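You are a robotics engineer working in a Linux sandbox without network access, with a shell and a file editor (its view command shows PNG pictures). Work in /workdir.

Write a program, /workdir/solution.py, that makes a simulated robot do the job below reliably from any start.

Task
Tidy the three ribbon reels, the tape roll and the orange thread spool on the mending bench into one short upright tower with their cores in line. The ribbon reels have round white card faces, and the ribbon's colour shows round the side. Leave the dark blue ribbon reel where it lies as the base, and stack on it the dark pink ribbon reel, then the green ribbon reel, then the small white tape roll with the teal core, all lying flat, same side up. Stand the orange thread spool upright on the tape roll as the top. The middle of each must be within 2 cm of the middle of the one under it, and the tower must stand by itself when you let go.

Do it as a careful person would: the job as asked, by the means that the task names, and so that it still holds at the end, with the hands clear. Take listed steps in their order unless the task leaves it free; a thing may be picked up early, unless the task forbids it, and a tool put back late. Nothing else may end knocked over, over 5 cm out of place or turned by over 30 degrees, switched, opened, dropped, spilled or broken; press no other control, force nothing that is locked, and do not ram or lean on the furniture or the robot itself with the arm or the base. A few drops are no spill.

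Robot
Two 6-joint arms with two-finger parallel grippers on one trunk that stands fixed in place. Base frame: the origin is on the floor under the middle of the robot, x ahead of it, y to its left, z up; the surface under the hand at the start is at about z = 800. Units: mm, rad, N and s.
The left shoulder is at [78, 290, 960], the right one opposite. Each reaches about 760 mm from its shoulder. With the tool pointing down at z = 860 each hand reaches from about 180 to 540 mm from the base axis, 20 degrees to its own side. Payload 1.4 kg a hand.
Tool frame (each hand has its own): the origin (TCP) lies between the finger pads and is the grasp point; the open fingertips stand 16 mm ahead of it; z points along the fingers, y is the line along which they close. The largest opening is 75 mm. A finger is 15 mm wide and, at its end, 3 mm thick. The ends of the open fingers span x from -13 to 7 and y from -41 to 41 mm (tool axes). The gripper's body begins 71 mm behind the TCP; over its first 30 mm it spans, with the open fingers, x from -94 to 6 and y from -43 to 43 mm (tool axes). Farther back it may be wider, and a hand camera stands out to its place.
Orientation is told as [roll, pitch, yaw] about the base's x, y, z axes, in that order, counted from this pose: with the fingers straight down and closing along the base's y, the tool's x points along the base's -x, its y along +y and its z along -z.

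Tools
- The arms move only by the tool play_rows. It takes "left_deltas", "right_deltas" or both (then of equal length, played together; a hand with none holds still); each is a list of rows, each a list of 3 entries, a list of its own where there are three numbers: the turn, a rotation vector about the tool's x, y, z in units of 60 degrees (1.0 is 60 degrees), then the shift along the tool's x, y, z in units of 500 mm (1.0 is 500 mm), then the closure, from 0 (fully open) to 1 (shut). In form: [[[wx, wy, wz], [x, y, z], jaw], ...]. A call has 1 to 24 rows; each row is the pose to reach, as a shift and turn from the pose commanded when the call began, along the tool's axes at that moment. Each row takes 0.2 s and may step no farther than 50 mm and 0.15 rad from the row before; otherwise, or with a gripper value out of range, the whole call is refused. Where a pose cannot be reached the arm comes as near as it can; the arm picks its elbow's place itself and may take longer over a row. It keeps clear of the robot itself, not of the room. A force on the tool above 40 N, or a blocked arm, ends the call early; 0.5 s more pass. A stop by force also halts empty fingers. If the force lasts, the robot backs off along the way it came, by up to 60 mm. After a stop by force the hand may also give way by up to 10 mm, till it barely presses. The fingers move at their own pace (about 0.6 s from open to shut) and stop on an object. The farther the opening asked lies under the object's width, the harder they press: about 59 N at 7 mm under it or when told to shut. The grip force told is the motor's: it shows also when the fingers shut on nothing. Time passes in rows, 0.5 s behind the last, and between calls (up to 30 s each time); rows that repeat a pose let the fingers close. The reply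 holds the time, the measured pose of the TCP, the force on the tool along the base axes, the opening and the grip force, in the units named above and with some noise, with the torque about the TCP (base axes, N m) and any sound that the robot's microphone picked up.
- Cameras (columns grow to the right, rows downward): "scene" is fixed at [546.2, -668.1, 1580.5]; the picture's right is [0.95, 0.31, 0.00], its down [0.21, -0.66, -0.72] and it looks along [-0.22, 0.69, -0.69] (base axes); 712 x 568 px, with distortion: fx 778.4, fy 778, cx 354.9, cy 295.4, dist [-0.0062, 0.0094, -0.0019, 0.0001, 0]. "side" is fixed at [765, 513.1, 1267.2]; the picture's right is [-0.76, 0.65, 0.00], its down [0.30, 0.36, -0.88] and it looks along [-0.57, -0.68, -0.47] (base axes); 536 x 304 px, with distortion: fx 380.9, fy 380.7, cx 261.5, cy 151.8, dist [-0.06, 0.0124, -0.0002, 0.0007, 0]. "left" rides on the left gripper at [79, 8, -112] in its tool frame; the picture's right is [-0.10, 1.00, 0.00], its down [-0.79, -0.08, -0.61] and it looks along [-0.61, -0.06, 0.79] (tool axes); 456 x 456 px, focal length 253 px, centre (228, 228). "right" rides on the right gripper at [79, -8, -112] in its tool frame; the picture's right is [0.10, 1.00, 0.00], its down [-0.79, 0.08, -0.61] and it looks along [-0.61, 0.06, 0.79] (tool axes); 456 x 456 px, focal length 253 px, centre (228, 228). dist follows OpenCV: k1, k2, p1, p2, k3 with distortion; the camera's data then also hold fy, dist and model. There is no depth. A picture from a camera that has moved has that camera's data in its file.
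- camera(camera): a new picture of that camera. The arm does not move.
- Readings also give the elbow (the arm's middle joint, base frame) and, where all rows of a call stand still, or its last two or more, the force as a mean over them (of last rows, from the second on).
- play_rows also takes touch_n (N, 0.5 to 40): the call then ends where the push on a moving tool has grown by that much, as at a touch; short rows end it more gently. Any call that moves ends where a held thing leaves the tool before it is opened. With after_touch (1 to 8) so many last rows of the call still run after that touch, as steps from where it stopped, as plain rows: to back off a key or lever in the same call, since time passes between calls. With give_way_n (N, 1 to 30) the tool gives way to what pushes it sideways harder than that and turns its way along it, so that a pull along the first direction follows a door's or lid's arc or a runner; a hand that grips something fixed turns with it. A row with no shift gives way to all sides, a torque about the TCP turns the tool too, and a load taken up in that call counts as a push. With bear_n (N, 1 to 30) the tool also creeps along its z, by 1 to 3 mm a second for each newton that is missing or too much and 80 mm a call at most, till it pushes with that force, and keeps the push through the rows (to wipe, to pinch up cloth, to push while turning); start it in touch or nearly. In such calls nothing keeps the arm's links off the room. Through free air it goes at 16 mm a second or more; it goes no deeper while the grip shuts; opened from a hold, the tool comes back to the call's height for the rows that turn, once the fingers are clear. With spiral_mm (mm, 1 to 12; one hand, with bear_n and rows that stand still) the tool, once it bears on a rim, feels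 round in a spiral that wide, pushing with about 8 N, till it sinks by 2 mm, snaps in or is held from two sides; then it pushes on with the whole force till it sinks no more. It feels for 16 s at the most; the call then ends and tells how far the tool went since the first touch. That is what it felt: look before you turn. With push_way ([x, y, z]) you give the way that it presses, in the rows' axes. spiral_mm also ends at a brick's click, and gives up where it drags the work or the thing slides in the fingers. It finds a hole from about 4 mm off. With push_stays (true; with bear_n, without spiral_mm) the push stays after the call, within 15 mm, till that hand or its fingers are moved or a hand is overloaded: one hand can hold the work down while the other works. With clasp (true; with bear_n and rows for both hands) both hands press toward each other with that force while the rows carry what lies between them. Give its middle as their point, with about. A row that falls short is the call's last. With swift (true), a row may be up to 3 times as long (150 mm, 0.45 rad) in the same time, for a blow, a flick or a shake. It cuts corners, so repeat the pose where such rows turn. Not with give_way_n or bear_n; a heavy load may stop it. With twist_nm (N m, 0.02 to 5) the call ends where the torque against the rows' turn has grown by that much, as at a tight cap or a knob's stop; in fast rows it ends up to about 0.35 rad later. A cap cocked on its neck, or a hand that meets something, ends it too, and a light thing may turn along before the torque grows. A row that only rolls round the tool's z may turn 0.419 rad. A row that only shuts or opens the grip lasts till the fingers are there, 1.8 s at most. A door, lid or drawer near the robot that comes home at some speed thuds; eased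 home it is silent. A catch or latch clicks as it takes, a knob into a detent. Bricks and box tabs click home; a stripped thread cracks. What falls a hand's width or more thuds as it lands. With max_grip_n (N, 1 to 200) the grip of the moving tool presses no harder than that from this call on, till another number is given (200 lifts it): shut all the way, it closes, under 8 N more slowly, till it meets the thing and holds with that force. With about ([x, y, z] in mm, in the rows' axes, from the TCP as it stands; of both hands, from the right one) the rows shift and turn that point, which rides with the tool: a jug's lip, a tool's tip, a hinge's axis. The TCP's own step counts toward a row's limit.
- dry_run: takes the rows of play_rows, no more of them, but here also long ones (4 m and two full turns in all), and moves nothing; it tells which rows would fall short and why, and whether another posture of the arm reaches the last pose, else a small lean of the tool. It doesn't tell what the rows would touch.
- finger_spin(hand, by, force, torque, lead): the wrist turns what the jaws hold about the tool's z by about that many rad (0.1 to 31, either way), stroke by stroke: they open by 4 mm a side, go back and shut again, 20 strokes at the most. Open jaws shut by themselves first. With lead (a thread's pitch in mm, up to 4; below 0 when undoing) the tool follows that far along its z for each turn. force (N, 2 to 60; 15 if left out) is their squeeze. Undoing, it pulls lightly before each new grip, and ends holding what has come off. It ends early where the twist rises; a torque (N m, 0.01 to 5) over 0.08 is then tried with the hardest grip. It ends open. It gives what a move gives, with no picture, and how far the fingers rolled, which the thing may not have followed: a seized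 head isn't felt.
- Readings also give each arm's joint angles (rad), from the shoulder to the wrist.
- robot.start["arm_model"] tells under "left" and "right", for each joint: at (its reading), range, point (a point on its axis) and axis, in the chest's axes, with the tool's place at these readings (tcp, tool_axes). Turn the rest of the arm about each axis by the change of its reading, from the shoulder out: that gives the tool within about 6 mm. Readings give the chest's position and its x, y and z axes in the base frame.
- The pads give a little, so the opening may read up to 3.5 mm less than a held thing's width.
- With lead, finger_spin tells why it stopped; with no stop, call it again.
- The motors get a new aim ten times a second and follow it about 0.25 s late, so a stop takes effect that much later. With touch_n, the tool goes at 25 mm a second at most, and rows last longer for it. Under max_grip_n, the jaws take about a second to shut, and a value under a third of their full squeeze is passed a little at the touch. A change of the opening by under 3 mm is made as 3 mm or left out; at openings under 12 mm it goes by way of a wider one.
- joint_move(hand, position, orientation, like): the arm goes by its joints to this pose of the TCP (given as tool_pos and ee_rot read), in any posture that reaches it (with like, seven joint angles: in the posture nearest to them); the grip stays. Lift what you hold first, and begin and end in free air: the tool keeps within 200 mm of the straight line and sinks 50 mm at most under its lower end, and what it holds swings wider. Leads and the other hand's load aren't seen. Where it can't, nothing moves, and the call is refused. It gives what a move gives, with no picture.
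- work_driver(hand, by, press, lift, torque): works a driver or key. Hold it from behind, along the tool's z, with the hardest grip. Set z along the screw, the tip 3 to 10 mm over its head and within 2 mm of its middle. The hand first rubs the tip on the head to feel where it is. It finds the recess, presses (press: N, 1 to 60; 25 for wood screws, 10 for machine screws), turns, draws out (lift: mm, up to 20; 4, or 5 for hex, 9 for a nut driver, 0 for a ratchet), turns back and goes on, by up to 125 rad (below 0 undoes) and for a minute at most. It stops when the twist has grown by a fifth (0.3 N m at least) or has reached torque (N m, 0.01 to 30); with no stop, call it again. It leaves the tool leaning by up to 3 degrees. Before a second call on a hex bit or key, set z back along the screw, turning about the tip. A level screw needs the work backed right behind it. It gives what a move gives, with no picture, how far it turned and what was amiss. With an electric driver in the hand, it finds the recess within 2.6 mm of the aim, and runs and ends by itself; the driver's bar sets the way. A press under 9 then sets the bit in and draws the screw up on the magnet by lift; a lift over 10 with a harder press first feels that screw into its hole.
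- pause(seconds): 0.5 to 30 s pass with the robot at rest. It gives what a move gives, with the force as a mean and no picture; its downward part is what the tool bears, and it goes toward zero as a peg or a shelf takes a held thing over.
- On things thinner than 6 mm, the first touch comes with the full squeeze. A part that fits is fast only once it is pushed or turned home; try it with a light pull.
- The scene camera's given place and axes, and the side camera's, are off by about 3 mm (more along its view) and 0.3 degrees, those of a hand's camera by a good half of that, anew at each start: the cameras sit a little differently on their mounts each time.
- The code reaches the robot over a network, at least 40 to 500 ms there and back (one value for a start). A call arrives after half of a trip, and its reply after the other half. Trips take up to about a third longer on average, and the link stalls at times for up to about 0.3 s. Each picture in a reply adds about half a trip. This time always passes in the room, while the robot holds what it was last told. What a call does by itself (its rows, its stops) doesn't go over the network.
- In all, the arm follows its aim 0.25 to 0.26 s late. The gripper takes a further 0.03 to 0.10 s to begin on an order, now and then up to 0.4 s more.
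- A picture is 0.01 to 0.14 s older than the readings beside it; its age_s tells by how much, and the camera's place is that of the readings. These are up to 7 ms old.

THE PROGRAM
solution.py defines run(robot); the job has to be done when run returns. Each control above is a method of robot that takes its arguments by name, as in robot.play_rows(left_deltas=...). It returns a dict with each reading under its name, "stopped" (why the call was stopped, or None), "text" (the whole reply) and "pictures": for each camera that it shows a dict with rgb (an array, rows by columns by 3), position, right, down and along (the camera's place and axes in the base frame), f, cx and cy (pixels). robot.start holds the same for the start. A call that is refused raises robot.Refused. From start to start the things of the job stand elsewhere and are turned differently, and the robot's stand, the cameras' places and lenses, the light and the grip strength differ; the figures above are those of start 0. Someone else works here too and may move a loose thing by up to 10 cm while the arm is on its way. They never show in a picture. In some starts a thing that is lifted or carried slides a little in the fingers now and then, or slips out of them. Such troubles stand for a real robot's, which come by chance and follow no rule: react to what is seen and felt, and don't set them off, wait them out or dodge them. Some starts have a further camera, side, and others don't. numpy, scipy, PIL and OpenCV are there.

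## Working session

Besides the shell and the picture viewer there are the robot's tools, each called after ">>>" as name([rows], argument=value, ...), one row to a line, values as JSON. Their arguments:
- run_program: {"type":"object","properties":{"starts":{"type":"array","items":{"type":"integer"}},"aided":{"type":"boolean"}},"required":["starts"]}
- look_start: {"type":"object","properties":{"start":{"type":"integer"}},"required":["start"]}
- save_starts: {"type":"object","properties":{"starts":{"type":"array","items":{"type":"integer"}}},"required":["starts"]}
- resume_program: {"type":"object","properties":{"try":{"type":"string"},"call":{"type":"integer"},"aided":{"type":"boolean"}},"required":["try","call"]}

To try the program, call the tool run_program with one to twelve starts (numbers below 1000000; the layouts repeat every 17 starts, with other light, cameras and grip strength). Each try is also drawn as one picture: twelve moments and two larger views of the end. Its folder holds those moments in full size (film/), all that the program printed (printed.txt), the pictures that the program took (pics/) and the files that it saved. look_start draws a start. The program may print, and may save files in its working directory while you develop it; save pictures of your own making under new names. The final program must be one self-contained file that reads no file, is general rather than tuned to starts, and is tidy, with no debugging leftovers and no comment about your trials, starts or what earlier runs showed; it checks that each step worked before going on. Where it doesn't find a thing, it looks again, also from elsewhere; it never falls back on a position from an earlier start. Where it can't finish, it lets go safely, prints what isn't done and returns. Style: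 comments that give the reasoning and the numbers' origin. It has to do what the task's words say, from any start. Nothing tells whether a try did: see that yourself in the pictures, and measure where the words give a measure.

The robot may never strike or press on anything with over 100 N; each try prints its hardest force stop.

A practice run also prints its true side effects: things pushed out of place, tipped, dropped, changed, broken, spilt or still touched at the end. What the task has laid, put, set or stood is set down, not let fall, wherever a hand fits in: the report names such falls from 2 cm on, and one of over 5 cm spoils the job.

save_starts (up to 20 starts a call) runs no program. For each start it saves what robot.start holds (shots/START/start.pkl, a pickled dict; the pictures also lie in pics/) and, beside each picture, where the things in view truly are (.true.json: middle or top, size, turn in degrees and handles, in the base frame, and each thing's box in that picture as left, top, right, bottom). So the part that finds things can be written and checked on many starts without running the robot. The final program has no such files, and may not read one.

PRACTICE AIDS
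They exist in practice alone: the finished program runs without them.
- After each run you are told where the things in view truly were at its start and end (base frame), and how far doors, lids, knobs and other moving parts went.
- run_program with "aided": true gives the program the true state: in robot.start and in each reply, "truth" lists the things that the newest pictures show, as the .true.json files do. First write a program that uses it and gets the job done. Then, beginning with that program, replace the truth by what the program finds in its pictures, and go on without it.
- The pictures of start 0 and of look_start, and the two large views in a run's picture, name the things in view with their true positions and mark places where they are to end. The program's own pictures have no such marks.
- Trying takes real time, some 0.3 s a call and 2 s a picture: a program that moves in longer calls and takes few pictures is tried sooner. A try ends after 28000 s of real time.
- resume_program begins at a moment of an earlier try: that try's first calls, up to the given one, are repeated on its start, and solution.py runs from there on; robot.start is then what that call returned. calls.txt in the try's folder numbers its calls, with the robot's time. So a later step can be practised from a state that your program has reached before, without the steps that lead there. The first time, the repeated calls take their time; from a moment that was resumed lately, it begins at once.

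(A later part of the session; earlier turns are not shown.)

```bash
cd /workdir && ls && wc -l p*.py && cat p0_head.py p1_vision.py
```

```text
bak_p1.txt
bak_p3.txt
build.sh
cal.py
dev.py
devwrap.py
dump.py
ed.py
exp1.py
exp2.py
fing.py
fits.pkl
inject.py
kin.py
lib.py
o2.pkl
old_p3.txt
old_p4.txt
old_p5.txt
p0_head.py
p1_vision.py
p2_arm.py
p3_world.py
p4_plan.py
p5_task.py
pics
reach.py
runs
shots
sl.py
solution.py
st.py
start0
t1.py
t10.py
t11.py
t2.py
t3.py
t4.py
t5.py
t6.py
t7.py
t8.py
t9.py
v1.py
v2.py
v3.py
viz
   17 p0_head.py
  375 p1_vision.py
  281 p2_arm.py
  298 p3_world.py
  214 p4_plan.py
  371 p5_task.py
 1556 total
"""Stack three ribbon reels, a tape roll and a thread spool into one tower.

The fixed cameras say roughly where each thing is. The arms read their own pose
some millimetres and several degrees wrong, while a reel leaves the open fingers
only 4 mm a side, so every grip and every set-down is steered by the hand's own
camera: the known outline of the thing is fitted to the picture, which gives its
place and the true vertical as seen from the fingers. Units: mm, rad, N.
"""
from collections import namedtuple
from contextlib import contextmanager, suppress
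from functools import partial
from itertools import chain, permutations, product

import cv2
import numpy as np
from scipy.spatial.transform import Rotation

BENCH_Z = 800.0
UP = np.array([0.0, 0.0, 1.0])

# ---------------------------------------------------------------- geometry

def unit(v):
    return v / np.linalg.norm(v)


def turn(vector):
    return Rotation.from_rotvec(vector).as_matrix()


def turn_vector(matrix):
    return Rotation.from_matrix(matrix).as_rotvec()


def swing(a, b):
    """Rotation vector of the shortest turn from direction a to direction b."""
    normal = np.cross(a, b)
    sine = np.linalg.norm(normal)
    return normal * np.arctan2(sine, a @ b) / sine if sine > 1e-9 else np.zeros(3)


def apart(a, b):
    """Distance as seen from above."""
    return float(np.hypot(a[0] - b[0], a[1] - b[1]))


def steps_to(start, goal, step, angle, least=1):
    """Poses from start (left out) to goal, at most step mm and angle rad apart."""
    shift, rotation = goal[0] - start[0], turn_vector(goal[1] @ start[1].T)
    count = max(int(max(np.linalg.norm(shift) / step, np.linalg.norm(rotation) / angle)) + 1, least)
    return [(start[0] + shift * part, turn(rotation * part) @ start[1]) for part in np.arange(1, count + 1) / count]


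def angle_between(a, b):
    return np.linalg.norm(turn_vector(a @ b.T))


def ring(count):
    angles = np.arange(count) * 2 * np.pi / count
    return np.stack([np.cos(angles), np.sin(angles), np.zeros(count)], axis=1)


# ---------------------------------------------------------------- the things

# A cue is an amount made of red, green and blue, and whether a part has more (+1) or less (-1)
# of it than its surroundings. Wood is poor in blue, so blue marks white card. The blue and
# green ribbons lack red; the pink one has less green than its red would suggest.
Cue = namedtuple("Cue", "amount sign")
WHITE = Cue(lambda r, g, b: b, 1)
RIBBON = Cue(lambda r, g, b: np.minimum(r, 1.6 * g - 0.6 * r), -1)
ORANGE = Cue(lambda r, g, b: r - (g + b) / 2, 1)
TEAL = DARK = Cue(lambda r, g, b: r, -1)

# Every thing is a set of coaxial cylinders, measured in close pictures; heights
# count from its underside. A mark is a level circle across which a cue changes,
# given by a radius safely inside it and one safely outside: enough to search by.
Part = namedtuple("Part", "radius low high cue")
Mark = namedtuple("Mark", "level inner outer cue")
Shape = namedtuple("Shape", "radius height parts marks")
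REEL = Shape(34.0, 24.0,
             (Part(33.6, 22.4, 23.6, WHITE), Part(28.4, 2.1, 22.4, RIBBON), Part(33.6, 0.4, 1.5, WHITE)),
             (Mark(24.0, 27.0, 40.0, WHITE),))
TAPE = Shape(21.0, 13.0,
             (Part(20.7, 0.0, 11.6, WHITE), Part(11.55, 12.2, 12.2, TEAL)),
             (Mark(12.0, 6.0, 16.0, TEAL), Mark(12.0, 16.0, 28.0, WHITE)))
SPOOL = Shape(15.0, 50.0,
              (Part(14.2, 46.7, 49.6, WHITE), Part(13.0, 4.6, 46.7, ORANGE), Part(14.8, 1.5, 2.7, WHITE)),
              (Mark(50.0, 9.0, 20.0, WHITE), Mark(18.0, 5.0, 24.0, ORANGE)))

# From the base upward.
SHAPES = {"blue reel": REEL, "pink reel": REEL, "green reel": REEL, "tape roll": TAPE, "spool": SPOOL}
ORDER = list(SHAPES)
REELS = ORDER[:3]

# A thing in space: the middle of its underside and the direction of its core.
Body = namedtuple("Body", "shape foot axis")


def middle(body):
    return body.foot + body.axis * body.shape.height / 2


def top(body):
    return body.foot + body.axis * body.shape.height


def is_upright(body):
    return body.axis[2] > np.cos(np.radians(6))


def extent(body):
    """Radius and half height of an upright cylinder round a body."""
    upright, lying = abs(body.axis[2]), np.hypot(*body.axis[:2])
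    radius, half = body.shape.radius, body.shape.height / 2
    return np.hypot(radius, half * lying), half * upright + radius * lying


def hull(shape):
    return Part(shape.radius, 0.0, shape.height, None)


def outline(body, part, eye):
    """Points on a part's outline as seen from eye, and the outline's direction there."""
    spokes = ring(int(np.clip(2 * part.radius, 28, 64))) @ turn(swing(UP, body.axis)).T
    rise = (eye - body.foot) @ body.axis
    aside = eye - body.foot - rise * body.axis
    facing = spokes @ aside > part.radius
    points, directions = [], []
    for level, cap_seen in ((part.high, rise > part.high), (part.low, rise < part.low)):
        rim = spokes[facing != cap_seen]
        points.append(body.foot + level * body.axis + part.radius * rim)
        directions.append(np.cross(body.axis, rim))
    distance = np.linalg.norm(aside)
    if distance > part.radius:
        levels = np.arange(part.low + 3, part.high - 2, 3.0)
        for sign in (-1, 1):
            spoke = turn(sign * np.arccos(part.radius / distance) * body.axis) @ aside / distance
            points.append(body.foot + part.radius * spoke + np.outer(levels, body.axis))
            directions.append(np.tile(body.axis, (len(levels), 1)))
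    return np.vstack(points), np.vstack(directions)


def behind(body, part, eye, points, margin):
    """Which points a part, widened by margin, hides from eye."""
    rays = points - eye
    rise, climb = (eye - body.foot) @ body.axis, rays @ body.axis
    aside, drift = eye - body.foot - rise * body.axis, rays - np.outer(climb, body.axis)
    a, b = np.sum(drift ** 2, axis=1) + 1e-9, drift @ aside
    square = b ** 2 - a * (aside @ aside - (part.radius + margin) ** 2)
    root = np.sqrt(np.maximum(square, 0))
    climb = np.where(np.abs(climb) < 1e-9, 1e-9, climb)
    ends = np.sort([(part.low - rise) / climb, (part.high - rise) / climb], axis=0)
    enter = np.maximum(np.maximum((-b - root) / a, ends[0]), 0)
    leave = np.minimum((-b + root) / a, ends[1])
    return (square > 0) & (enter < leave) & (enter < 1 - 1.0 / np.linalg.norm(rays, axis=1))


# ---------------------------------------------------------------- pictures

class View:
    """A picture with its camera."""

    by_hand = False
    # Things in a hand, which hide part of the picture.
    carried = ()

    def __init__(self, picture, eye=None, axes=None):
        self.rgb = cv2.GaussianBlur(picture["rgb"].astype(np.float32), (0, 0), 0.6)
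        self.eye = np.array(picture["position"], float) if eye is None else eye
        self.axes = (np.column_stack([picture[k] for k in ("right", "down", "along")])
                     if axes is None else axes)
        self.focal = np.array([picture["f"], picture.get("fy", picture["f"])])
        self.centre = np.array([picture["cx"], picture["cy"]])
        self.dist = picture.get("dist", np.zeros(5))
        self.amounts = {}

    def project(self, points):
        local = (points - self.eye) @ self.axes
        x, y = (np.clip(local[..., i] / np.maximum(local[..., 2], 1.0), -2, 2) for i in (0, 1))
        k1, k2, p1, p2, k3 = self.dist
        r2 = x * x + y * y
        gain = 1 + r2 * (k1 + r2 * (k2 + r2 * k3))
        bent = np.stack([x * gain + 2 * p1 * x * y + p2 * (r2 + 2 * x * x),
                         y * gain + p1 * (r2 + 2 * y * y) + 2 * p2 * x * y], axis=-1)
        return bent * self.focal + self.centre

    def shows(self, points, others=()):
        pixels = self.project(points)
        seen = np.all((pixels > 2) & (pixels < np.array(self.rgb.shape[1::-1]) - 3), axis=-1)
        for other in chain(others, self.carried):
            seen &= ~behind(other, hull(other.shape), self.eye, points, 1.5)
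        return seen

    def sample(self, pixels, cue=None):
        """Colours, or a cue's amount, at an array of pixels (rows by columns by 2)."""
        if cue and cue not in self.amounts:
            # The offset keeps grain in dark places from looking like contrast.
            self.amounts[cue] = np.maximum(cue.amount(*cv2.split(self.rgb)), 0) + 25
        return cv2.remap(self.amounts[cue] if cue else self.rgb, pixels.astype(np.float32), None,
                         cv2.INTER_LINEAR, borderMode=cv2.BORDER_REPLICATE)

    def scale(self, point):
        """Pixels per millimetre at a point."""
        return self.focal[0] / max((point - self.eye) @ self.axes[:, 2], 1.0)


def edge_offsets(view, pixels, normals, cue, reach, any_change=None):
    """How far along each outward normal the cue's edge lies, and its relative contrast.

    For the points marked in any_change, every change of colour counts as an edge.
    """
    steps = np.arange(-np.ceil(2 * reach) - 3, np.ceil(2 * reach) + 3.5) / 2
    spots = pixels[:, None] + steps[None, :, None] * normals[:, None]
    profile = view.sample(spots, cue)
    fall = cue.sign * (profile[:, :-4] - profile[:, 4:])
    if any_change is not None and any_change.any():
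        colours = view.sample(spots[any_change])
        fall[any_change] = np.abs(colours[:, :-4] - colours[:, 4:]).max(axis=2)
    steps = steps[2:-2]
    peaks = (fall[:, 1:-1] >= fall[:, :-2]) & (fall[:, 1:-1] >= fall[:, 2:])
    nearness = np.exp(-0.5 * (steps[1:-1] / reach) ** 2)
    row = np.arange(len(pixels))
    at = 1 + np.argmax(np.where(peaks, fall[:, 1:-1] * nearness, -1e9), axis=1)
    before, best, after = fall[row, at - 1], fall[row, at], fall[row, at + 1]
    vertex = np.clip((after - before) / np.maximum(4 * best - 2 * before - 2 * after, 1e-6), -1, 1)
    contrast = 2 * best / (profile[row, at] + profile[row, at + 4])
    return steps[at] + vertex / 2, np.where(peaks.any(axis=1), contrast, 0.0)


def edges_of(view, body, others):
    """For each part: its cue, the outline points that the body itself leaves open, their image normals."""
    for part in body.shape.parts:
        points, directions = outline(body, part, view.eye)
        keep = np.ones(len(points), bool)
        for cover in body.shape.parts:
            if cover is not part and cover.high > cover.low:
                keep &= ~behind(body, cover, view.eye, points, 0.7)
        if part.cue is WHITE:
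            # White in front of another thing's white makes no edge to trust. The near rim
            # of a face has its own ribbon or thread behind it, and stays.
            beyond = view.eye + 3 * (points - view.eye)
            backed = behind(body, body.shape.parts[1], view.eye, beyond, 0.0) & (body.shape is not TAPE)
            for other in others:
                keep &= backed | ~(behind(other, hull(other.shape), view.eye, beyond, 1.0)
                                   & ~behind(other, hull(other.shape), view.eye, points, 0.0))
        if keep.any():
            points, pixels = points[keep], view.project(points[keep])
            normals = (view.project(points + 0.2 * directions[keep]) - pixels)[:, ::-1] * [1, -1]
            normals /= np.linalg.norm(normals, axis=1, keepdims=True) + 1e-12
            inside = view.project(body.foot + body.axis * (part.low + part.high) / 2)
            yield part.cue, points, normals * np.sign(np.sum(normals * (pixels - inside), axis=1, keepdims=True))


def match_edges(view, body, others, reach):
    """For the visible outline: points, image normals, offsets to the edges, contrasts."""
    found = []
    sight = view.eye - body.foot
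    sight = sight - body.axis * (sight @ body.axis)
    for cue, points, normals in edges_of(view, body, others):
        seen = view.shows(points, others)
        if seen.any():
            points, normals = points[seen], normals[seen]
            # From a hand's low camera a face's far rim may lie against anything, also against
            # the sewing machine, which is brighter than the card.
            far = ((points - body.foot) @ sight < 0) & (cue is WHITE and view.by_hand)
            found.append((points, normals, *edge_offsets(view, view.project(points), normals, cue, reach, far)))
    return [np.concatenate(column) for column in zip(*found)] if found else None


def pixel_gradients(view, points, normals):
    """How far each point's image moves along its normal per millimetre of shift."""
    local = (points - view.eye) @ view.axes
    inward = -np.sum(normals * local[:, :2], axis=1) / local[:, 2]
    return np.column_stack([normals, inward]) * (view.focal[0] / local[:, 2:]) @ view.axes.T


# support: the share of the visible outline that lies on edges; count: how many points do.
Fit = namedtuple("Fit", "body support count")
MIN_CONTRAST = 0.06


def fit(view, guess, slack, lean, others=(), first_reach=5.0, first_shift=0.0):
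    """Move a body until its outline lies on the picture's edges.

    slack (mm, along x, y, z) and lean (rad) are how far off the guess may well be. At first,
    edges are looked for within first_reach (mm) of the guess as moved by first_shift.
    """
    body = guess._replace(foot=guess.foot + first_shift)
    stiffness = 1 / np.r_[np.broadcast_to(slack, 3), lean, lean, lean] ** 2
    widest = max(first_reach * view.scale(middle(guess)), 2.0)
    for reach in np.r_[np.geomspace(widest, 2.0, 6), 2.0, 2.0]:
        edges = match_edges(view, body, others, reach)
        if edges is None:
            return Fit(guess, 0.0, 0)
        points, normals, offsets, contrasts = edges
        gradients = pixel_gradients(view, points, normals)
        slopes = np.hstack([gradients, np.cross(points - middle(body), gradients)])
        gone = np.r_[middle(body) - middle(guess), swing(guess.axis, body.axis)]
        trust = np.clip((contrasts - MIN_CONTRAST) / 0.15, 0, 1)
        step = np.zeros(6)
        for _ in range(4):
            # Edges that belong to something else fade out as their misfit grows.
            misfit = (offsets - slopes @ step) / (0.5 * reach)
            weights = trust / (1 + misfit ** 2) ** 2 / (0.4 * reach) ** 2
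            step = np.linalg.solve(slopes.T * weights @ slopes + np.diag(stiffness),
                                   slopes.T @ (weights * offsets) - stiffness * gone)
        axis = turn(step[3:]) @ body.axis
        body = Body(body.shape, middle(body) + step[:3] - axis * body.shape.height / 2, axis)
    # The rims are polygons, up to 0.6 mm off a circle.
    allowed = max(1.0, 0.8 * view.scale(middle(body)))
    good = (np.abs(offsets - slopes @ step) < allowed) & (contrasts > MIN_CONTRAST)
    return Fit(body, float(good.mean()), int(good.sum()))


def likely_places(view, marks, level, centre, span, count):
    """The places on a level, within span (x, y) of centre, that show a thing's marks best.

    The picture is resampled as seen from above, where each mark is a plain circle.
    """
    cell = 2.0
    rim = int(max(mark.outer for mark in marks) / cell) + 1
    xs, ys = (centre[i] + cell * np.arange(-int(span[i] / cell) - rim, int(span[i] / cell) + rim + 1)
              for i in (0, 1))
    score = np.zeros((len(xs) - 2 * rim, len(ys) - 2 * rim), np.float32)
    for mark in marks:
        grid = np.stack(np.meshgrid(xs, ys, [level + mark.level], indexing="ij"), axis=-1)[:, :, 0]
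        plan = mark.cue.sign * np.log(view.sample(view.project(grid), mark.cue))
        plan = cv2.GaussianBlur(plan, (0, 0), 0.7)
        plan[~view.shows(grid.reshape(-1, 3)).reshape(plan.shape)] = np.nan
        for spoke in ring(16):
            (i, j), (k, m) = (rim + np.round(r * spoke[:2] / cell).astype(int)
                              for r in (mark.inner, mark.outer))
            change = (plan[i:i + score.shape[0], j:j + score.shape[1]]
                      - plan[k:k + score.shape[0], m:m + score.shape[1]])
            score += np.nan_to_num(np.tanh(change / 0.3)) / (16 * len(marks))
    score = cv2.GaussianBlur(score, (0, 0), 1.2)
    peaks = np.argwhere((score == cv2.dilate(score, np.ones((11, 11)))) & (score > 0.25))
    peaks = sorted(peaks, key=lambda peak: -score[tuple(peak)])[:count]
    return [np.array([xs[i + rim], ys[j + rim], level]) for i, j in peaks]


def likely_shifts(view, body, others, span, count):
    """Shifts of a body, up to span, that lay most of its outline on edges.

    They are level for a fixed camera, and across the line of sight for a hand's, whose height is unsure.
    """
    steps = 2.0 * np.arange(-(span // 2), span // 2 + 1)
    shifts = np.stack(np.meshgrid(steps, steps, [0.0], indexing="ij"), axis=-1).reshape(-1, 3)
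    if view.by_hand:
        shifts = shifts @ turn(swing(UP, unit(view.eye - middle(body)))).T
    score = np.zeros(len(shifts), np.float32)
    for cue, points, normals in edges_of(view, body, others):
        moved = points[::2] + shifts[:, None]
        pixels, step = view.project(moved), 2.0 * normals[::2]
        change = cue.sign * np.log(view.sample(pixels - step, cue) / view.sample(pixels + step, cue))
        seen = view.shows(moved.reshape(-1, 3), others).reshape(change.shape)
        score += np.sum(seen * np.tanh(change / 0.3), axis=1)
    score = cv2.GaussianBlur(score.reshape(len(steps), -1), (0, 0), 0.7)
    peaks = np.flatnonzero(score == cv2.dilate(score, np.ones((5, 5))))
    return shifts[peaks[np.argsort(-score.ravel()[peaks])[:count]]]


def face_colour(view, body, radius, others=()):
    """Median colour of a circle on the top face, or None where it is hidden."""
    points = top(body) - 0.6 * body.axis + radius * ring(24) @ turn(swing(UP, body.axis)).T
    points = points[view.shows(points, others)]
    return np.median(view.sample(view.project(points)[None])[0], axis=0) if len(points) > 3 else None


def side_colours(view, body, others=()):
    """Colours on the visible part of the ribbon or thread, and that part's area in pixels."""
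    cap, band = body.shape.parts[:2]
    spokes = ring(48) @ turn(swing(UP, body.axis)).T
    facing = spokes @ unit(view.eye - middle(body))
    spokes, facing = spokes[facing > 0.6 * facing.max()], facing.max()
    levels = np.arange(band.low + 1.5, band.high, 1.0)
    points = (body.foot + band.radius * spokes[:, None] + np.outer(levels, body.axis)).reshape(-1, 3)
    scale = view.scale(middle(body))
    # Stay a pixel and a half off the face's rim, whose white bleeds into the band.
    points = points[view.shows(points, others) & ~behind(body, cap, view.eye, points, 1.5 / scale)]
    if not len(points):
        return np.zeros((0, 3)), 0.0
    area = len(points) * 2 * np.pi * band.radius / 48 * facing * scale ** 2
    return view.sample(view.project(points)[None])[0], area


def hue(colour, white=1.0):
    """Log ratios red/green and blue/green: free of brightness and, given white, of colour cast."""
    logs = np.log(colour + 10) - np.log(white + 10)
    return logs[..., [0, 2]] - logs[..., [1]]
```

```bash
cd /workdir && cat p2_arm.py p3_world.py
```

```text
# ---------------------------------------------------------------- the hand's shape

FULL_OPENING = 75.0
FINGERS_DOWN = np.diag([-1.0, 1.0, -1.0])
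# Sections through a finger, triangulated from hand pictures at two openings:
# tool z, the x of the edge far from the camera, thickness. The near edge is straight.
FINGER_SECTIONS = np.array([(16, -6, 3.5), (10, -12, 4.5), (-2, -21, 6), (-18, -35, 10),
                            (-32, -51, 16), (-44, -66, 21), (-59, -94, 25), (-68, -94, 25)])
FINGER_NEAR_EDGE = 6.5
# The finger's outline as the hand camera sees it, from the pad's far edge over the
# tip to the back: tool x, distance out from the pad, tool z.
FINGER_OUTLINE = np.array([(-27.9, 0, -9.8), (-21.1, 0, -1.8), (-13.5, 0, 5.6), (-10.1, 0, 9.9),
                           (-5.8, 0, 13.2), (-1.0, 0, 15.5), (5.4, 0.2, 16.0), (5.4, 3.0, 16.0),
                           (6.3, 4.4, 8.4), (6.4, 5.2, 3.3), (6.3, 6.6, -4.9), (6.5, 8.6, -12.9),
                           (6.6, 11.0, -20.2), (6.5, 16.0, -32.5), (6.5, 20.9, -43.2)])


def hand_turn(yaw, tilt):
    """The tool's axes with the fingers leaning out from the vertical toward yaw, closing level."""
    return turn(yaw * UP) @ turn([0.0, -tilt, 0.0]) @ FINGERS_DOWN


def approach_frame(axes):
    """Columns: ahead, across the fingers, and upward between them."""
    ahead = unit(np.cross(axes[:, 1], UP))
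    return np.column_stack([ahead, axes[:, 1], np.cross(ahead, axes[:, 1])])


def finger_points(opening, side):
    return np.array([(x, side * (opening / 2 + y), z) for z, far, thick in FINGER_SECTIONS
                     for x in np.linspace(far, FINGER_NEAR_EDGE, 2 + int(-far / 16)) for y in (0, thick)])


def hand_points(opening, camera):
    """Points on the surface of the fingers, gripper, wrist motor and camera, in tool axes."""
    body = [(x, y, z) for x in np.linspace(-94, 6, 6) for y in np.linspace(-50, 50, 6) for z in (-71, -101)]
    motor = [(x, y, z) for x in (-80, -120) for y in (-35, 0, 35) for z in (-134, -200)]
    housing = camera + [6, 0, -8] + 18 * np.vstack([ring(8), ring(8)[:, ::-1], ring(8)[:, [0, 2, 1]]])
    stalk = np.linspace([-10, 0, -140], camera, 7)
    return np.vstack([finger_points(opening, -1), finger_points(opening, 1), body, motor, housing, stalk])


class HandView(View):
    """A hand camera's picture, part of which the hand itself takes up."""

    by_hand = True

    def __init__(self, picture, place, axes, opening, camera, camera_axes):
        super().__init__(picture, place + axes @ camera, axes @ camera_axes)
        self.picture, self.place, self.across, self.opening = picture, place, axes[:, 1], opening
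        fingers = np.zeros(self.rgb.shape[:2], np.uint8)
        for side in (-1, 1):
            corners = self.project(place + finger_points(opening, side) @ axes.T)
            cv2.fillConvexPoly(fingers, cv2.convexHull(np.round(corners).astype(np.int32)), 1)
        self.fingers = cv2.dilate(fingers, np.ones((5, 5), np.uint8))
        # The rack that drives the fingers crosses the picture from this row on.
        self.rack = self.project(place + axes @ [FINGER_NEAR_EDGE, 0, -55])[1]

    def shows(self, points, others=()):
        column, row = np.clip(self.project(points), 0, np.array(self.fingers.shape[::-1]) - 1).astype(int).T
        # The camera sits between the fingers, so they hide nothing that lies between them.
        outside = np.abs((points - self.place) @ self.across) > self.opening / 2 + 1
        return super().shows(points, others) & (row <= self.rack) & ~(outside & (self.fingers[row, column] > 0))


# ---------------------------------------------------------------- one arm

class Halted(Exception):
    """A move ended early: the hand met something or lost what it held."""


class Arm:
    """Moves one hand in true poses, as far as its camera has shown the readings' error."""

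    # How far each joint stays behind its aim before friction lets it follow (rad),
    # from comparing readings with commands.
    PLAY = np.array([3.5, 9.5, 8.5, 7.0, 2.5, 5.0]) * 1e-3
    # The elbow keeps this much bend, as near the stretched arm the hand goes astray.
    LEAST_BEND, MOST_BEND = 0.34, 2.6
    # The wrist's pitch joint meets its stop at 1.78 rad between forearm and hand.
    MOST_PITCH = 1.72

    def __init__(self, robot, hand):
        self.robot, self.hand = robot, hand
        start = robot.start
        model = start["arm_model"][hand]
        at, axis = np.array(model["point"]), np.array(model["axis"])
        wrist = at[6] + axis[6] * ((at[5] - at[6]) @ axis[6])
        self.base = np.array(start["chest position"]) + [at[0, 0], at[0, 1], at[1, 2]]
        self.shoulder_out = apart(at[0], at[1])
        self.upper, self.fore, self.link = np.linalg.norm(
            np.diff([at[1], at[3], at[4], wrist], axis=0), axis=1)
        self.wrist = np.array(model["tool_axes"]) @ (wrist - model["tcp"])
        self.side = np.sign(self.base[1])

        self.shift, self.skew = np.zeros(3), np.eye(3)
        self.take(start)
        self.aim = self.reading
        self.jaw = 0.0
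        self.parked = False
        # Poses at which a grip or a set-down has failed.
        self.shunned = []
        picture = start["pictures"].get(hand) or self.picture()
        place, axes = self.reading
        self.camera = axes.T @ (picture["position"] - place)
        self.camera_axes = axes.T @ np.column_stack([picture[k] for k in ("right", "down", "along")])
        self.calibrated = self.calibrate(picture)

    # ---- readings

    def take(self, reply):
        self.reading = (np.array(reply[self.hand + "_tool_pos"]),
                        Rotation.from_euler("xyz", reply[self.hand + "_ee_rot"]).as_matrix() @ FINGERS_DOWN)
        self.opening = reply[self.hand + "_grip_width"]

    @property
    def place(self):
        return self.reading[0] + self.shift

    @property
    def axes(self):
        return self.reading[1] @ self.skew

    def correct(self, seen, truly):
        """Learn the readings' error from how the hand camera has seen a body."""
        level = turn(swing(seen.axis, truly.axis))
        self.shift = truly.foot - level @ (seen.foot - self.place) - self.reading[0]
        self.skew = self.reading[1].T @ level @ self.axes

    def to_tool(self, body):
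        return Body(body.shape, self.axes.T @ (body.foot - self.place), self.axes.T @ body.axis)

    def from_tool(self, body):
        return Body(body.shape, self.place + self.axes @ body.foot, self.axes @ body.axis)

    # ---- kinematics: a swivel, three pitch joints, then a sideways and a rolling wrist joint

    def joints(self, place, axes):
        """Joint angles for a pose, or as near as allowed, and the stretch left (mm); negative if out of reach."""
        wrist = place + axes @ self.wrist - self.base
        swivel = np.arctan2(wrist[1], wrist[0])
        pitch, sideways, roll = Rotation.from_matrix(
            turn(-swivel * UP) @ axes @ FINGERS_DOWN).as_euler("YXZ")
        out = np.hypot(wrist[0], wrist[1]) + self.link * np.sin(pitch) - self.shoulder_out
        high = wrist[2] + self.link * np.cos(pitch)
        span = np.hypot(out, high)
        cosine = (span ** 2 - self.upper ** 2 - self.fore ** 2) / (2 * self.upper * self.fore)
        bend = np.arccos(np.clip(cosine, -1, np.cos(0.9 * self.LEAST_BEND)))
        lift = np.arctan2(high, out) + np.arctan2(self.fore * np.sin(bend),
                                                  self.upper + self.fore * np.cos(bend))
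        flex = lift - bend + pitch + np.pi / 2
        spare = (self.upper + self.fore) * np.cos(self.LEAST_BEND / 2) - span
        if bend > self.MOST_BEND or flex > self.MOST_PITCH or abs(roll) > 1.9:
            spare = min(spare, -1.0)
        return np.array([swivel, lift, bend, flex, sideways, roll]), spare

    def pose(self, joints):
        swivel, lift, bend, flex, sideways, roll = joints
        slopes = lift - np.array([0.0, bend, bend + flex])
        lengths = np.array([self.upper, self.fore, self.link])
        wrist = turn(swivel * UP) @ [self.shoulder_out + lengths @ np.cos(slopes), 0, lengths @ np.sin(slopes)]
        axes = turn(swivel * UP) @ Rotation.from_euler(
            "YXZ", [-slopes[2] - np.pi / 2, sideways, roll]).as_matrix() @ FINGERS_DOWN
        return self.base + wrist - axes @ self.wrist, axes

    def as_read(self, place, axes):
        return place - self.shift, axes @ self.skew.T

    def spare(self, place, axes):
        return self.joints(*self.as_read(place, axes))[1]

    def bearing(self, place):
        return np.arctan2(place[1] - self.base[1], place[0] - self.base[0])

    # ---- moving

    def play(self, aims, **options):
        """Send aims as rows, each relative to the aim that stood when its call began."""
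        aims = [aim for pair in zip([self.aim] + aims, aims) for aim in steps_to(*pair, 45.0, 0.14)]
        for first in range(0, len(aims), 24):
            place, axes = self.aim
            batch = aims[first:first + 24]
            rows = [[(turn_vector(axes.T @ r) / np.radians(60)).tolist(),
                     (axes.T @ (p - place) / 500).tolist(), self.jaw] for p, r in batch]
            reply = self.robot.play_rows(**{self.hand + "_deltas": rows}, **options)
            self.take(reply)
            self.aim = self.reading if reply["stopped"] else batch[-1]
            if reply["stopped"]:
                raise Halted(reply["stopped"])

    def follow(self, path, step):
        """Go through true poses in straight lines, at most step mm a row, aiming past the friction."""
        self.parked = False
        poses = [self.reading]
        for pose in path:
            # Even a tiny move takes a few rows: joints that reverse at a jerk overshoot.
            poses += steps_to(poses[-1], self.as_read(*pose), step, 0.09, 4 // len(path))
        angles = np.array([self.joints(*pose)[0] for pose in poses])
        lag = self.joints(*self.aim)[0] - angles[0]
        # Friction grows with reach, so a joint that trails beyond its usual play keeps that lead
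        # through a short move; but no more than twice the play, so a blocked hand does not push hard.
        lead = np.clip(lag, -2 * self.PLAY, 2 * self.PLAY) * (len(path) == 1)
        aims = []
        for before, now in zip(angles, angles[1:]):
            lag = np.clip(lag + 5 * (now - before), np.minimum(lead, -self.PLAY), np.maximum(lead, self.PLAY))
            aims.append(self.pose(now + lag))
        self.play(aims + aims[-1:])

    def go(self, place, axes):
        self.follow([(place, axes)], 6.0)

    def miss(self, place):
        """How far the hand is beyond place: ahead, across the fingers and upward."""
        return (self.place - place) @ approach_frame(self.axes)

    def settle(self, place, axes, leeway):
        """Tell whether the hand is within leeway of place; if not, mend only what is off.

        Each needless reversal of a joint would add an error of its own.
        """
        miss = self.miss(place)
        if np.all(np.abs(miss) <= leeway):
            return True
        near_enough = angle_between(axes, self.axes) < 0.025 and self.spare(place, self.axes) > 0
        mend = miss * (np.abs(miss) > 0.6 * np.asarray(leeway))
        self.go(self.place - approach_frame(self.axes) @ mend, self.axes if near_enough else axes)
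        return False

    def set_jaws(self, opening, **options):
        self.jaw = float(1 - opening / FULL_OPENING)
        self.play([self.aim] * 4, **options)

    def renew_aim(self):
        """In free air: command an outright pose, as after a stop the aim is known only roughly."""
        place, axes = self.reading
        angles = Rotation.from_matrix(axes @ FINGERS_DOWN).as_euler("xyz")
        try:
            self.take(self.robot.joint_move(hand=self.hand, position=place.tolist(), orientation=angles.tolist()))
            self.aim = (place, axes)
        except self.robot.Refused:
            pass

    # ---- the hand's camera

    def picture(self):
        return self.robot.camera(camera=self.hand)["pictures"][self.hand]

    def calibrate(self, picture):
        """Find where the camera truly sits from the fingers' outlines; tell whether they were clear."""
        starts, ends = FINGER_OUTLINE[:-1], FINGER_OUTLINE[1:]
        points = np.vstack([starts + (ends - starts) * part for part in (0.2, 0.4, 0.6, 0.8)])
        points = points + [0, self.opening / 2, 0]
        directions = np.tile(ends - starts, (4, 1))
        sides = np.repeat([1, -1], len(points))[:, None]
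        points, directions = (np.vstack([a, a * [1, -1, 1]]) for a in (points, directions))
        view = View(picture, self.camera.copy(), self.camera_axes)
        for reach in (8.0, 6.0, 4.0, 3.0, 2.0, 2.0):
            pixels = view.project(points)
            normals = (view.project(points + 0.01 * directions) - pixels)[:, ::-1] * [1, -1] * sides
            normals /= np.linalg.norm(normals, axis=1, keepdims=True)
            offsets, contrasts = edge_offsets(view, pixels, normals, DARK, reach)
            slopes, step = -pixel_gradients(view, points, normals), np.zeros(3)
            for _ in range(4):
                weights = (contrasts > 0.2) / (1 + ((offsets - slopes @ step) / (0.5 * reach)) ** 2) ** 2
                step = np.linalg.solve(slopes.T * weights @ slopes + 0.1 * np.eye(3), slopes.T @ (weights * offsets))
            view.eye += step
        if np.mean((np.abs(offsets) < 1.0) & (contrasts > 0.2)) < 0.7:
            return False
        self.camera = view.eye
        return True

    def view(self, picture):
        return HandView(picture, self.place, self.axes, self.opening, self.camera, self.camera_axes)

    def look(self):
        picture = self.picture()
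        if not self.calibrated and self.jaw < 0.5:
            self.calibrated = self.calibrate(picture)
        return self.view(picture)


# ---------------------------------------------------------------- what lies where

# The part of the bench that is searched: all that the two arms can reach.
BENCH_MIDDLE, BENCH_SPAN = np.array([510.0, 0.0, BENCH_Z]), (300.0, 440.0)
# A true outline has three quarters of its points or more on edges, a chance one under 0.6.
GOOD_SUPPORT, FAIR_SUPPORT = 0.65, 0.5
# Directions of the ribbons' hues against their own white faces.
RIBBON_HUES = {"blue reel": unit(np.array([-0.2, 1.0])), "pink reel": np.array([1.0, 0.0]),
               "green reel": unit(np.array([-0.6, -1.0]))}
# The task allows 20 mm between the middles; the rest is kept for the error of measuring.
IN_LINE = 13.0


def is_real(view, found, others=()):
    """Whether a fitted outline is well supported and has the thing's colours."""
    body = found.body
    if found.support < GOOD_SUPPORT or found.count < (20 if body.shape is TAPE else 28):
        return False
    if body.shape is SPOOL:
        colours = side_colours(view, body, others)[0]
        return len(colours) > 0 and hue(np.median(colours, axis=0)) @ [1, -1] > 0.8
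    white = face_colour(view, body, 0.78 * body.shape.radius, others)
    if white is None or hue(white) @ [1, -1] > 0.4:
        return False
    core = face_colour(view, body, 0.25 * body.shape.radius, others)
    return body.shape is REEL or (core is not None and hue(core, white)[0] < -0.15)


def ribbon_votes(view, body, others=()):
    """How much a reel looks like each of the three; about 0.4 for the right one in a clear view."""
    colours, area = side_colours(view, body, others)
    if body.shape is not REEL or not len(colours):
        return np.zeros(len(REELS))
    white = face_colour(view, body, 0.78 * REEL.radius, others)
    # A covered face leaves the lamp's usual warm white to compare with.
    tint = hue(np.median(colours, axis=0), np.array([186.0, 180.0, 170.0]) if white is None else white)
    return np.array([tint @ RIBBON_HUES[name] for name in REELS]) * min(1.0, area / 80)


def ribbon_name(view, body, others):
    """The reel whose ribbon a body shows, or None where that is not clear."""
    votes = ribbon_votes(view, body, others)
    return REELS[int(np.argmax(votes))] if votes.max() > 0.2 else None


def locate(view, body, others, span, slack, lean, ribbon=None):
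    """The best fit of a body that is expected within span of where it is given.

    Reels on one another look alike but for their colour; with ribbon, only that one counts.
    """
    fits = [fit(view, body, slack, lean, others, 3.0, shift)
            for shift in (0.0, *likely_shifts(view, body, others, 1.5 * span, 3))]
    fits = [found for found in fits if np.linalg.norm(found.body.foot - body.foot) < 1.5 * span
            and (ribbon not in REELS or ribbon_name(view, found.body, others) == ribbon)]
    return max(fits, key=lambda found: found.count * found.support, default=Fit(body, 0.0, 0))


def camera_doubt(view):
    """Slack and lean for a thing on a known level: a hand camera is unsure of height and vertical."""
    return ((15, 15, 8), 0.06) if view.by_hand else ((10, 10, 0.3), 0.003)


def sightings(view, shape, level, centre, span, others):
    """Upright things of a shape on a level, within span (x, y) of centre."""
    bodies = []
    for foot in likely_places(view, shape.marks, level, centre, span, 6):
        found = fit(view, Body(shape, foot, UP), *camera_doubt(view), others)
        if is_real(view, found, others) and all(apart(found.body.foot, b.foot) > shape.radius for b in bodies):
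            bodies.append(found.body)
    return bodies


def dropped_to_bench(body, eye):
    """A body slid along the line of sight until its lowest edge lies on the bench."""
    sight = middle(body) - eye
    return body._replace(foot=body.foot + sight * (BENCH_Z + extent(body)[1] - middle(body)[2]) / sight[2])


def fallen_sighting(view, name, others):
    """The best fit of a thing that leans on another or lies on its side, or None."""
    shape = SHAPES[name]
    cue, leans = (ORANGE, [90]) if shape is SPOOL else (WHITE, [25, 55, 85])
    blob = Mark(shape.radius, 5.0, shape.radius + 15, cue)
    fits = []
    for foot in likely_places(view, [blob], BENCH_Z, BENCH_MIDDLE, BENCH_SPAN, 12):
        centre = foot + blob.level * UP
        if not view.shows(centre[None], others)[0]:
            continue
        for lean, spoke in product(np.radians(leans), ring(12)):
            axis = turn(lean * spoke) @ UP
            guess = dropped_to_bench(Body(shape, centre - axis * shape.height / 2, axis), view.eye)
            found = fit(view, guess, (10, 10, 3), 0.2, others, 8.0)
            if is_real(view, found, others) and (name not in REELS or ribbon_name(view, found.body, others) == name):
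                fits.append(found)
    return max(fits, key=lambda found: found.count * found.support ** 2, default=None)


def standing_on(level, body):
    return Body(body.shape, np.r_[body.foot[:2], level], UP)


def rests_on(upper, lower):
    return (upper.foot[2] > lower.foot[2] + 5
            and apart(middle(upper), middle(lower)) < upper.shape.radius + lower.shape.radius - 4)


def clash(a, b):
    """Whether two bodies would have to be partly in the same place."""
    return (apart(middle(a), middle(b)) < 0.7 * (a.shape.radius + b.shape.radius)
            and abs(middle(a)[2] - middle(b)[2]) < 0.4 * (a.shape.height + b.shape.height))


def is_wood(view, points):
    """Wood is much redder than it is blue (0.6 and more); the cream sewing machine is not (under 0.35)."""
    seen = view.shows(points.reshape(-1, 3)).reshape(points.shape[:2])
    return seen & (hue(view.sample(view.project(points))) @ [1, -1] > 0.48)


def bare_bench_end(view):
    """How far ahead bare wood is seen in front of the sewing machine, which spans the middle."""
    xs, ys = np.arange(400.0, 900.0, 2.0), np.arange(-140.0, 141.0, 10.0)
    wood = is_wood(view, np.stack(np.meshgrid(xs, ys, [BENCH_Z]), axis=-1)[:, :, 0])
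    wood = cv2.erode(wood.astype(np.uint8), np.ones((1, 3), np.uint8)) > 0
    ends = []
    for line in wood:
        bare = xs[line]
        # Wood that shows again after a gap as deep as the machine lies behind it.
        breaks = np.flatnonzero(np.diff(bare) > 150)
        if len(bare):
            ends.append(bare[breaks[0]] if len(breaks) else bare[-1])
    return float(np.percentile(ends, 60)) if len(ends) > 8 else 0.0


class Bench:
    """Where the things are that no hand holds, in the frame of the first fixed camera."""

    def __init__(self, views):
        self.at = {}
        ends = [bare_bench_end(view) for view in views]
        # Nothing tall stands nearer than this x: the sewing machine's front. The first view
        # shares its error with the things' places; another counts where it sees farther.
        self.wall = max([ends[0] - 3] + [end - 15 for end in ends[1:]])

    def others(self, *names):
        return [body for name, body in self.at.items() if name not in names]

    def pile(self, name):
        """A thing and all that it rests on, from the top down."""
        under = [other for other, body in self.at.items() if rests_on(self.at[name], body)]
        return [name] + sorted(under, key=lambda other: -self.at[other].foot[2])

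    def uppermost(self, name):
        """The highest thing that rests on a thing, or the thing itself."""
        return max((other for other in self.at if name in self.pile(other)),
                   key=lambda other: self.at[other].foot[2])

    def stacked(self, names):
        """Those that were last seen on another thing. Up there they look much like things on the bench behind."""
        return [self.at[name] for name in names if name in self.at and len(self.pile(name)) > 1]

    def tower(self):
        """The part of the tower that stands as it should, from the base up."""
        names, level = [], BENCH_Z
        for name in ORDER:
            body = self.at.get(name)
            if body is None or not is_upright(body) or abs(body.foot[2] - level) > 4:
                break
            if names and apart(body.foot, self.at[names[-1]].foot) > IN_LINE:
                break
            names.append(name)
            level += body.shape.height
        return names

    def foreseen(self, name):
        """What will be there when a thing's turn comes: the tower under it, its place, the later things."""
        index, bodies = ORDER.index(name), []
        foot = np.r_[self.at[ORDER[0]].foot[:2], BENCH_Z]
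        for member in ORDER[:index + 1]:
            bodies.append(Body(SHAPES[member], foot, UP))
            foot = top(bodies[-1])
        return bodies[:-1], bodies[-1], self.others(*ORDER[:index + 1])

    def free_spots(self, shape):
        """Places for a thing on the open bench, which begins 400 mm before the sewing machine."""
        spots = [Body(shape, np.array([x, y, BENCH_Z]), UP)
                 for x in np.arange(self.wall - 300, min(self.wall - 70, 600), 45) for y in np.arange(-150, 200, 50)]
        return [spot for spot in spots if room(spot.foot[None], self.others(), np.inf) > shape.radius + 35]

    # ---- keeping up with the pictures

    def seen_shift(self, view, name, span):
        """How far from its believed place a picture shows a thing; None unless it shows it near there."""
        body, others = self.at[name], self.others(*(other for other in self.at if name in self.pile(other)))
        slack, lean = camera_doubt(view)
        found = locate(view, body, others, span, slack, lean if is_upright(body) else 0.08,
                       name if view.by_hand else None)
        if is_real(view, found, others) and ribbon_name(view, found.body, others) in (None, name):
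            return found.body.foot - body.foot
        return None

    def camera_error(self, view):
        """How far a fixed camera shows everything from where the first one has it: up to 25 mm."""
        shifts = [self.seen_shift(view, name, 20) for name in self.at]
        return np.median([shift for shift in shifts if shift is not None] or [np.zeros(3)], axis=0)

    def survey(self, views, names, may_have_fallen=False):
        """Check the named things against the views and search for those that are gone; return the unseen."""
        lost, looked = list(names), []
        for view in views:
            looked.append(view)
            span = 16 if view.by_hand else 8
            # From the top down: a thing that is still up there vouches for those under it.
            for name in sorted(self.at, key=lambda name: -self.at[name].foot[2]):
                if name in lost and self.seen_shift(view, name, span) is not None:
                    lost = [other for other in lost if other not in self.pile(name)]
            if not lost:
                break
        for search in [self.search_piles, self.search_tops, self.search_bench] + [self.search_fallen] * may_have_fallen:
            if lost:
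                found = search(looked, lost)
                self.at.update(found)
                lost = [name for name in lost if name not in found]
        self.wall = max([self.wall] + [body.foot[0] + body.shape.radius + 5 for body in self.others()])
        return lost

    def search_piles(self, views, lost):
        """A pile that has been moved as a whole."""
        for name in lost:
            if name not in self.at or self.uppermost(name) != name or len(self.pile(name)) < 2:
                continue
            pile = self.pile(name)
            upper, others = self.at[name], self.others(*pile)
            for view in views:
                for body in sightings(view, upper.shape, upper.foot[2], upper.foot, (130, 130), others):
                    moved = [self.at[member]._replace(foot=self.at[member].foot + (body.foot - upper.foot) * [1, 1, 0])
                             for member in pile]
                    found = locate(view, moved[-1], others + moved[:-1], 6, *camera_doubt(view), pile[-1])
                    if found.support >= GOOD_SUPPORT and found.count >= 15:
                        return dict(zip(pile, moved))
        return {}

    def search_tops(self, views, lost):
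        """A thing that has come to lie flat on another."""
        for name, under in permutations(ORDER, 2):
            if name not in lost or under not in self.at or not is_upright(self.at[under]):
                continue
            lower, others = self.at[under], self.others(name)
            if self.uppermost(under) not in (under, name):
                continue
            for view in views:
                for body in sightings(view, SHAPES[name], top(lower)[2], lower.foot, [lower.shape.radius] * 2, others):
                    body = standing_on(top(lower)[2], body)
                    found = locate(view, lower, self.others(name, under) + [body], 10, *camera_doubt(view), under)
                    if (found.support >= GOOD_SUPPORT and found.count >= 15
                            and (name not in REELS or ribbon_name(view, body, others) == name)):
                        return {member: self.at[member] for member in self.pile(under)} | {name: body}
        return {}

    def search_bench(self, views, lost):
        """Things that stand on the bench itself; the small ones first, as they may hide a ribbon."""
        found = {}
        for shape in (SPOOL, TAPE, REEL):
            names = [name for name in lost if SHAPES[name] is shape]
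            known = self.others(*lost) + list(found.values()) + self.stacked(lost)
            entries = []
            for view in views if names else ():
                bodies = [body for body in sightings(view, shape, BENCH_Z, BENCH_MIDDLE, BENCH_SPAN, known)
                          if not any(clash(body, other) for other in known)]
                for body in bodies:
                    around = known + [other for other in bodies if other is not body]
                    if ribbon_name(view, body, around) not in names + [None]:
                        continue
                    votes = ribbon_votes(view, body, around)
                    same = [entry for entry in entries if apart(entry[0].foot, body.foot) < shape.radius + 15]
                    if same:
                        same[0][1] += votes
                    else:
                        entries.append([standing_on(BENCH_Z, body), votes])

            def suits(name, entry):
                return -0.3 if entry is None else entry[1][REELS.index(name)] if name in REELS else 0.0

            best = max(permutations(entries + [None] * len(names), len(names)),
                       key=lambda choice: sum(map(suits, names, choice)))
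            found.update({name: entry[0] for name, entry in zip(names, best) if entry})
        return found

    def search_fallen(self, views, lost):
        found = {}
        for name, view in product(lost, views):
            if name not in found:
                sighting = fallen_sighting(view, name, self.others(*lost) + list(found.values()) + self.stacked(lost))
                if sighting:
                    found[name] = dropped_to_bench(sighting.body, view.eye)
        return found
```

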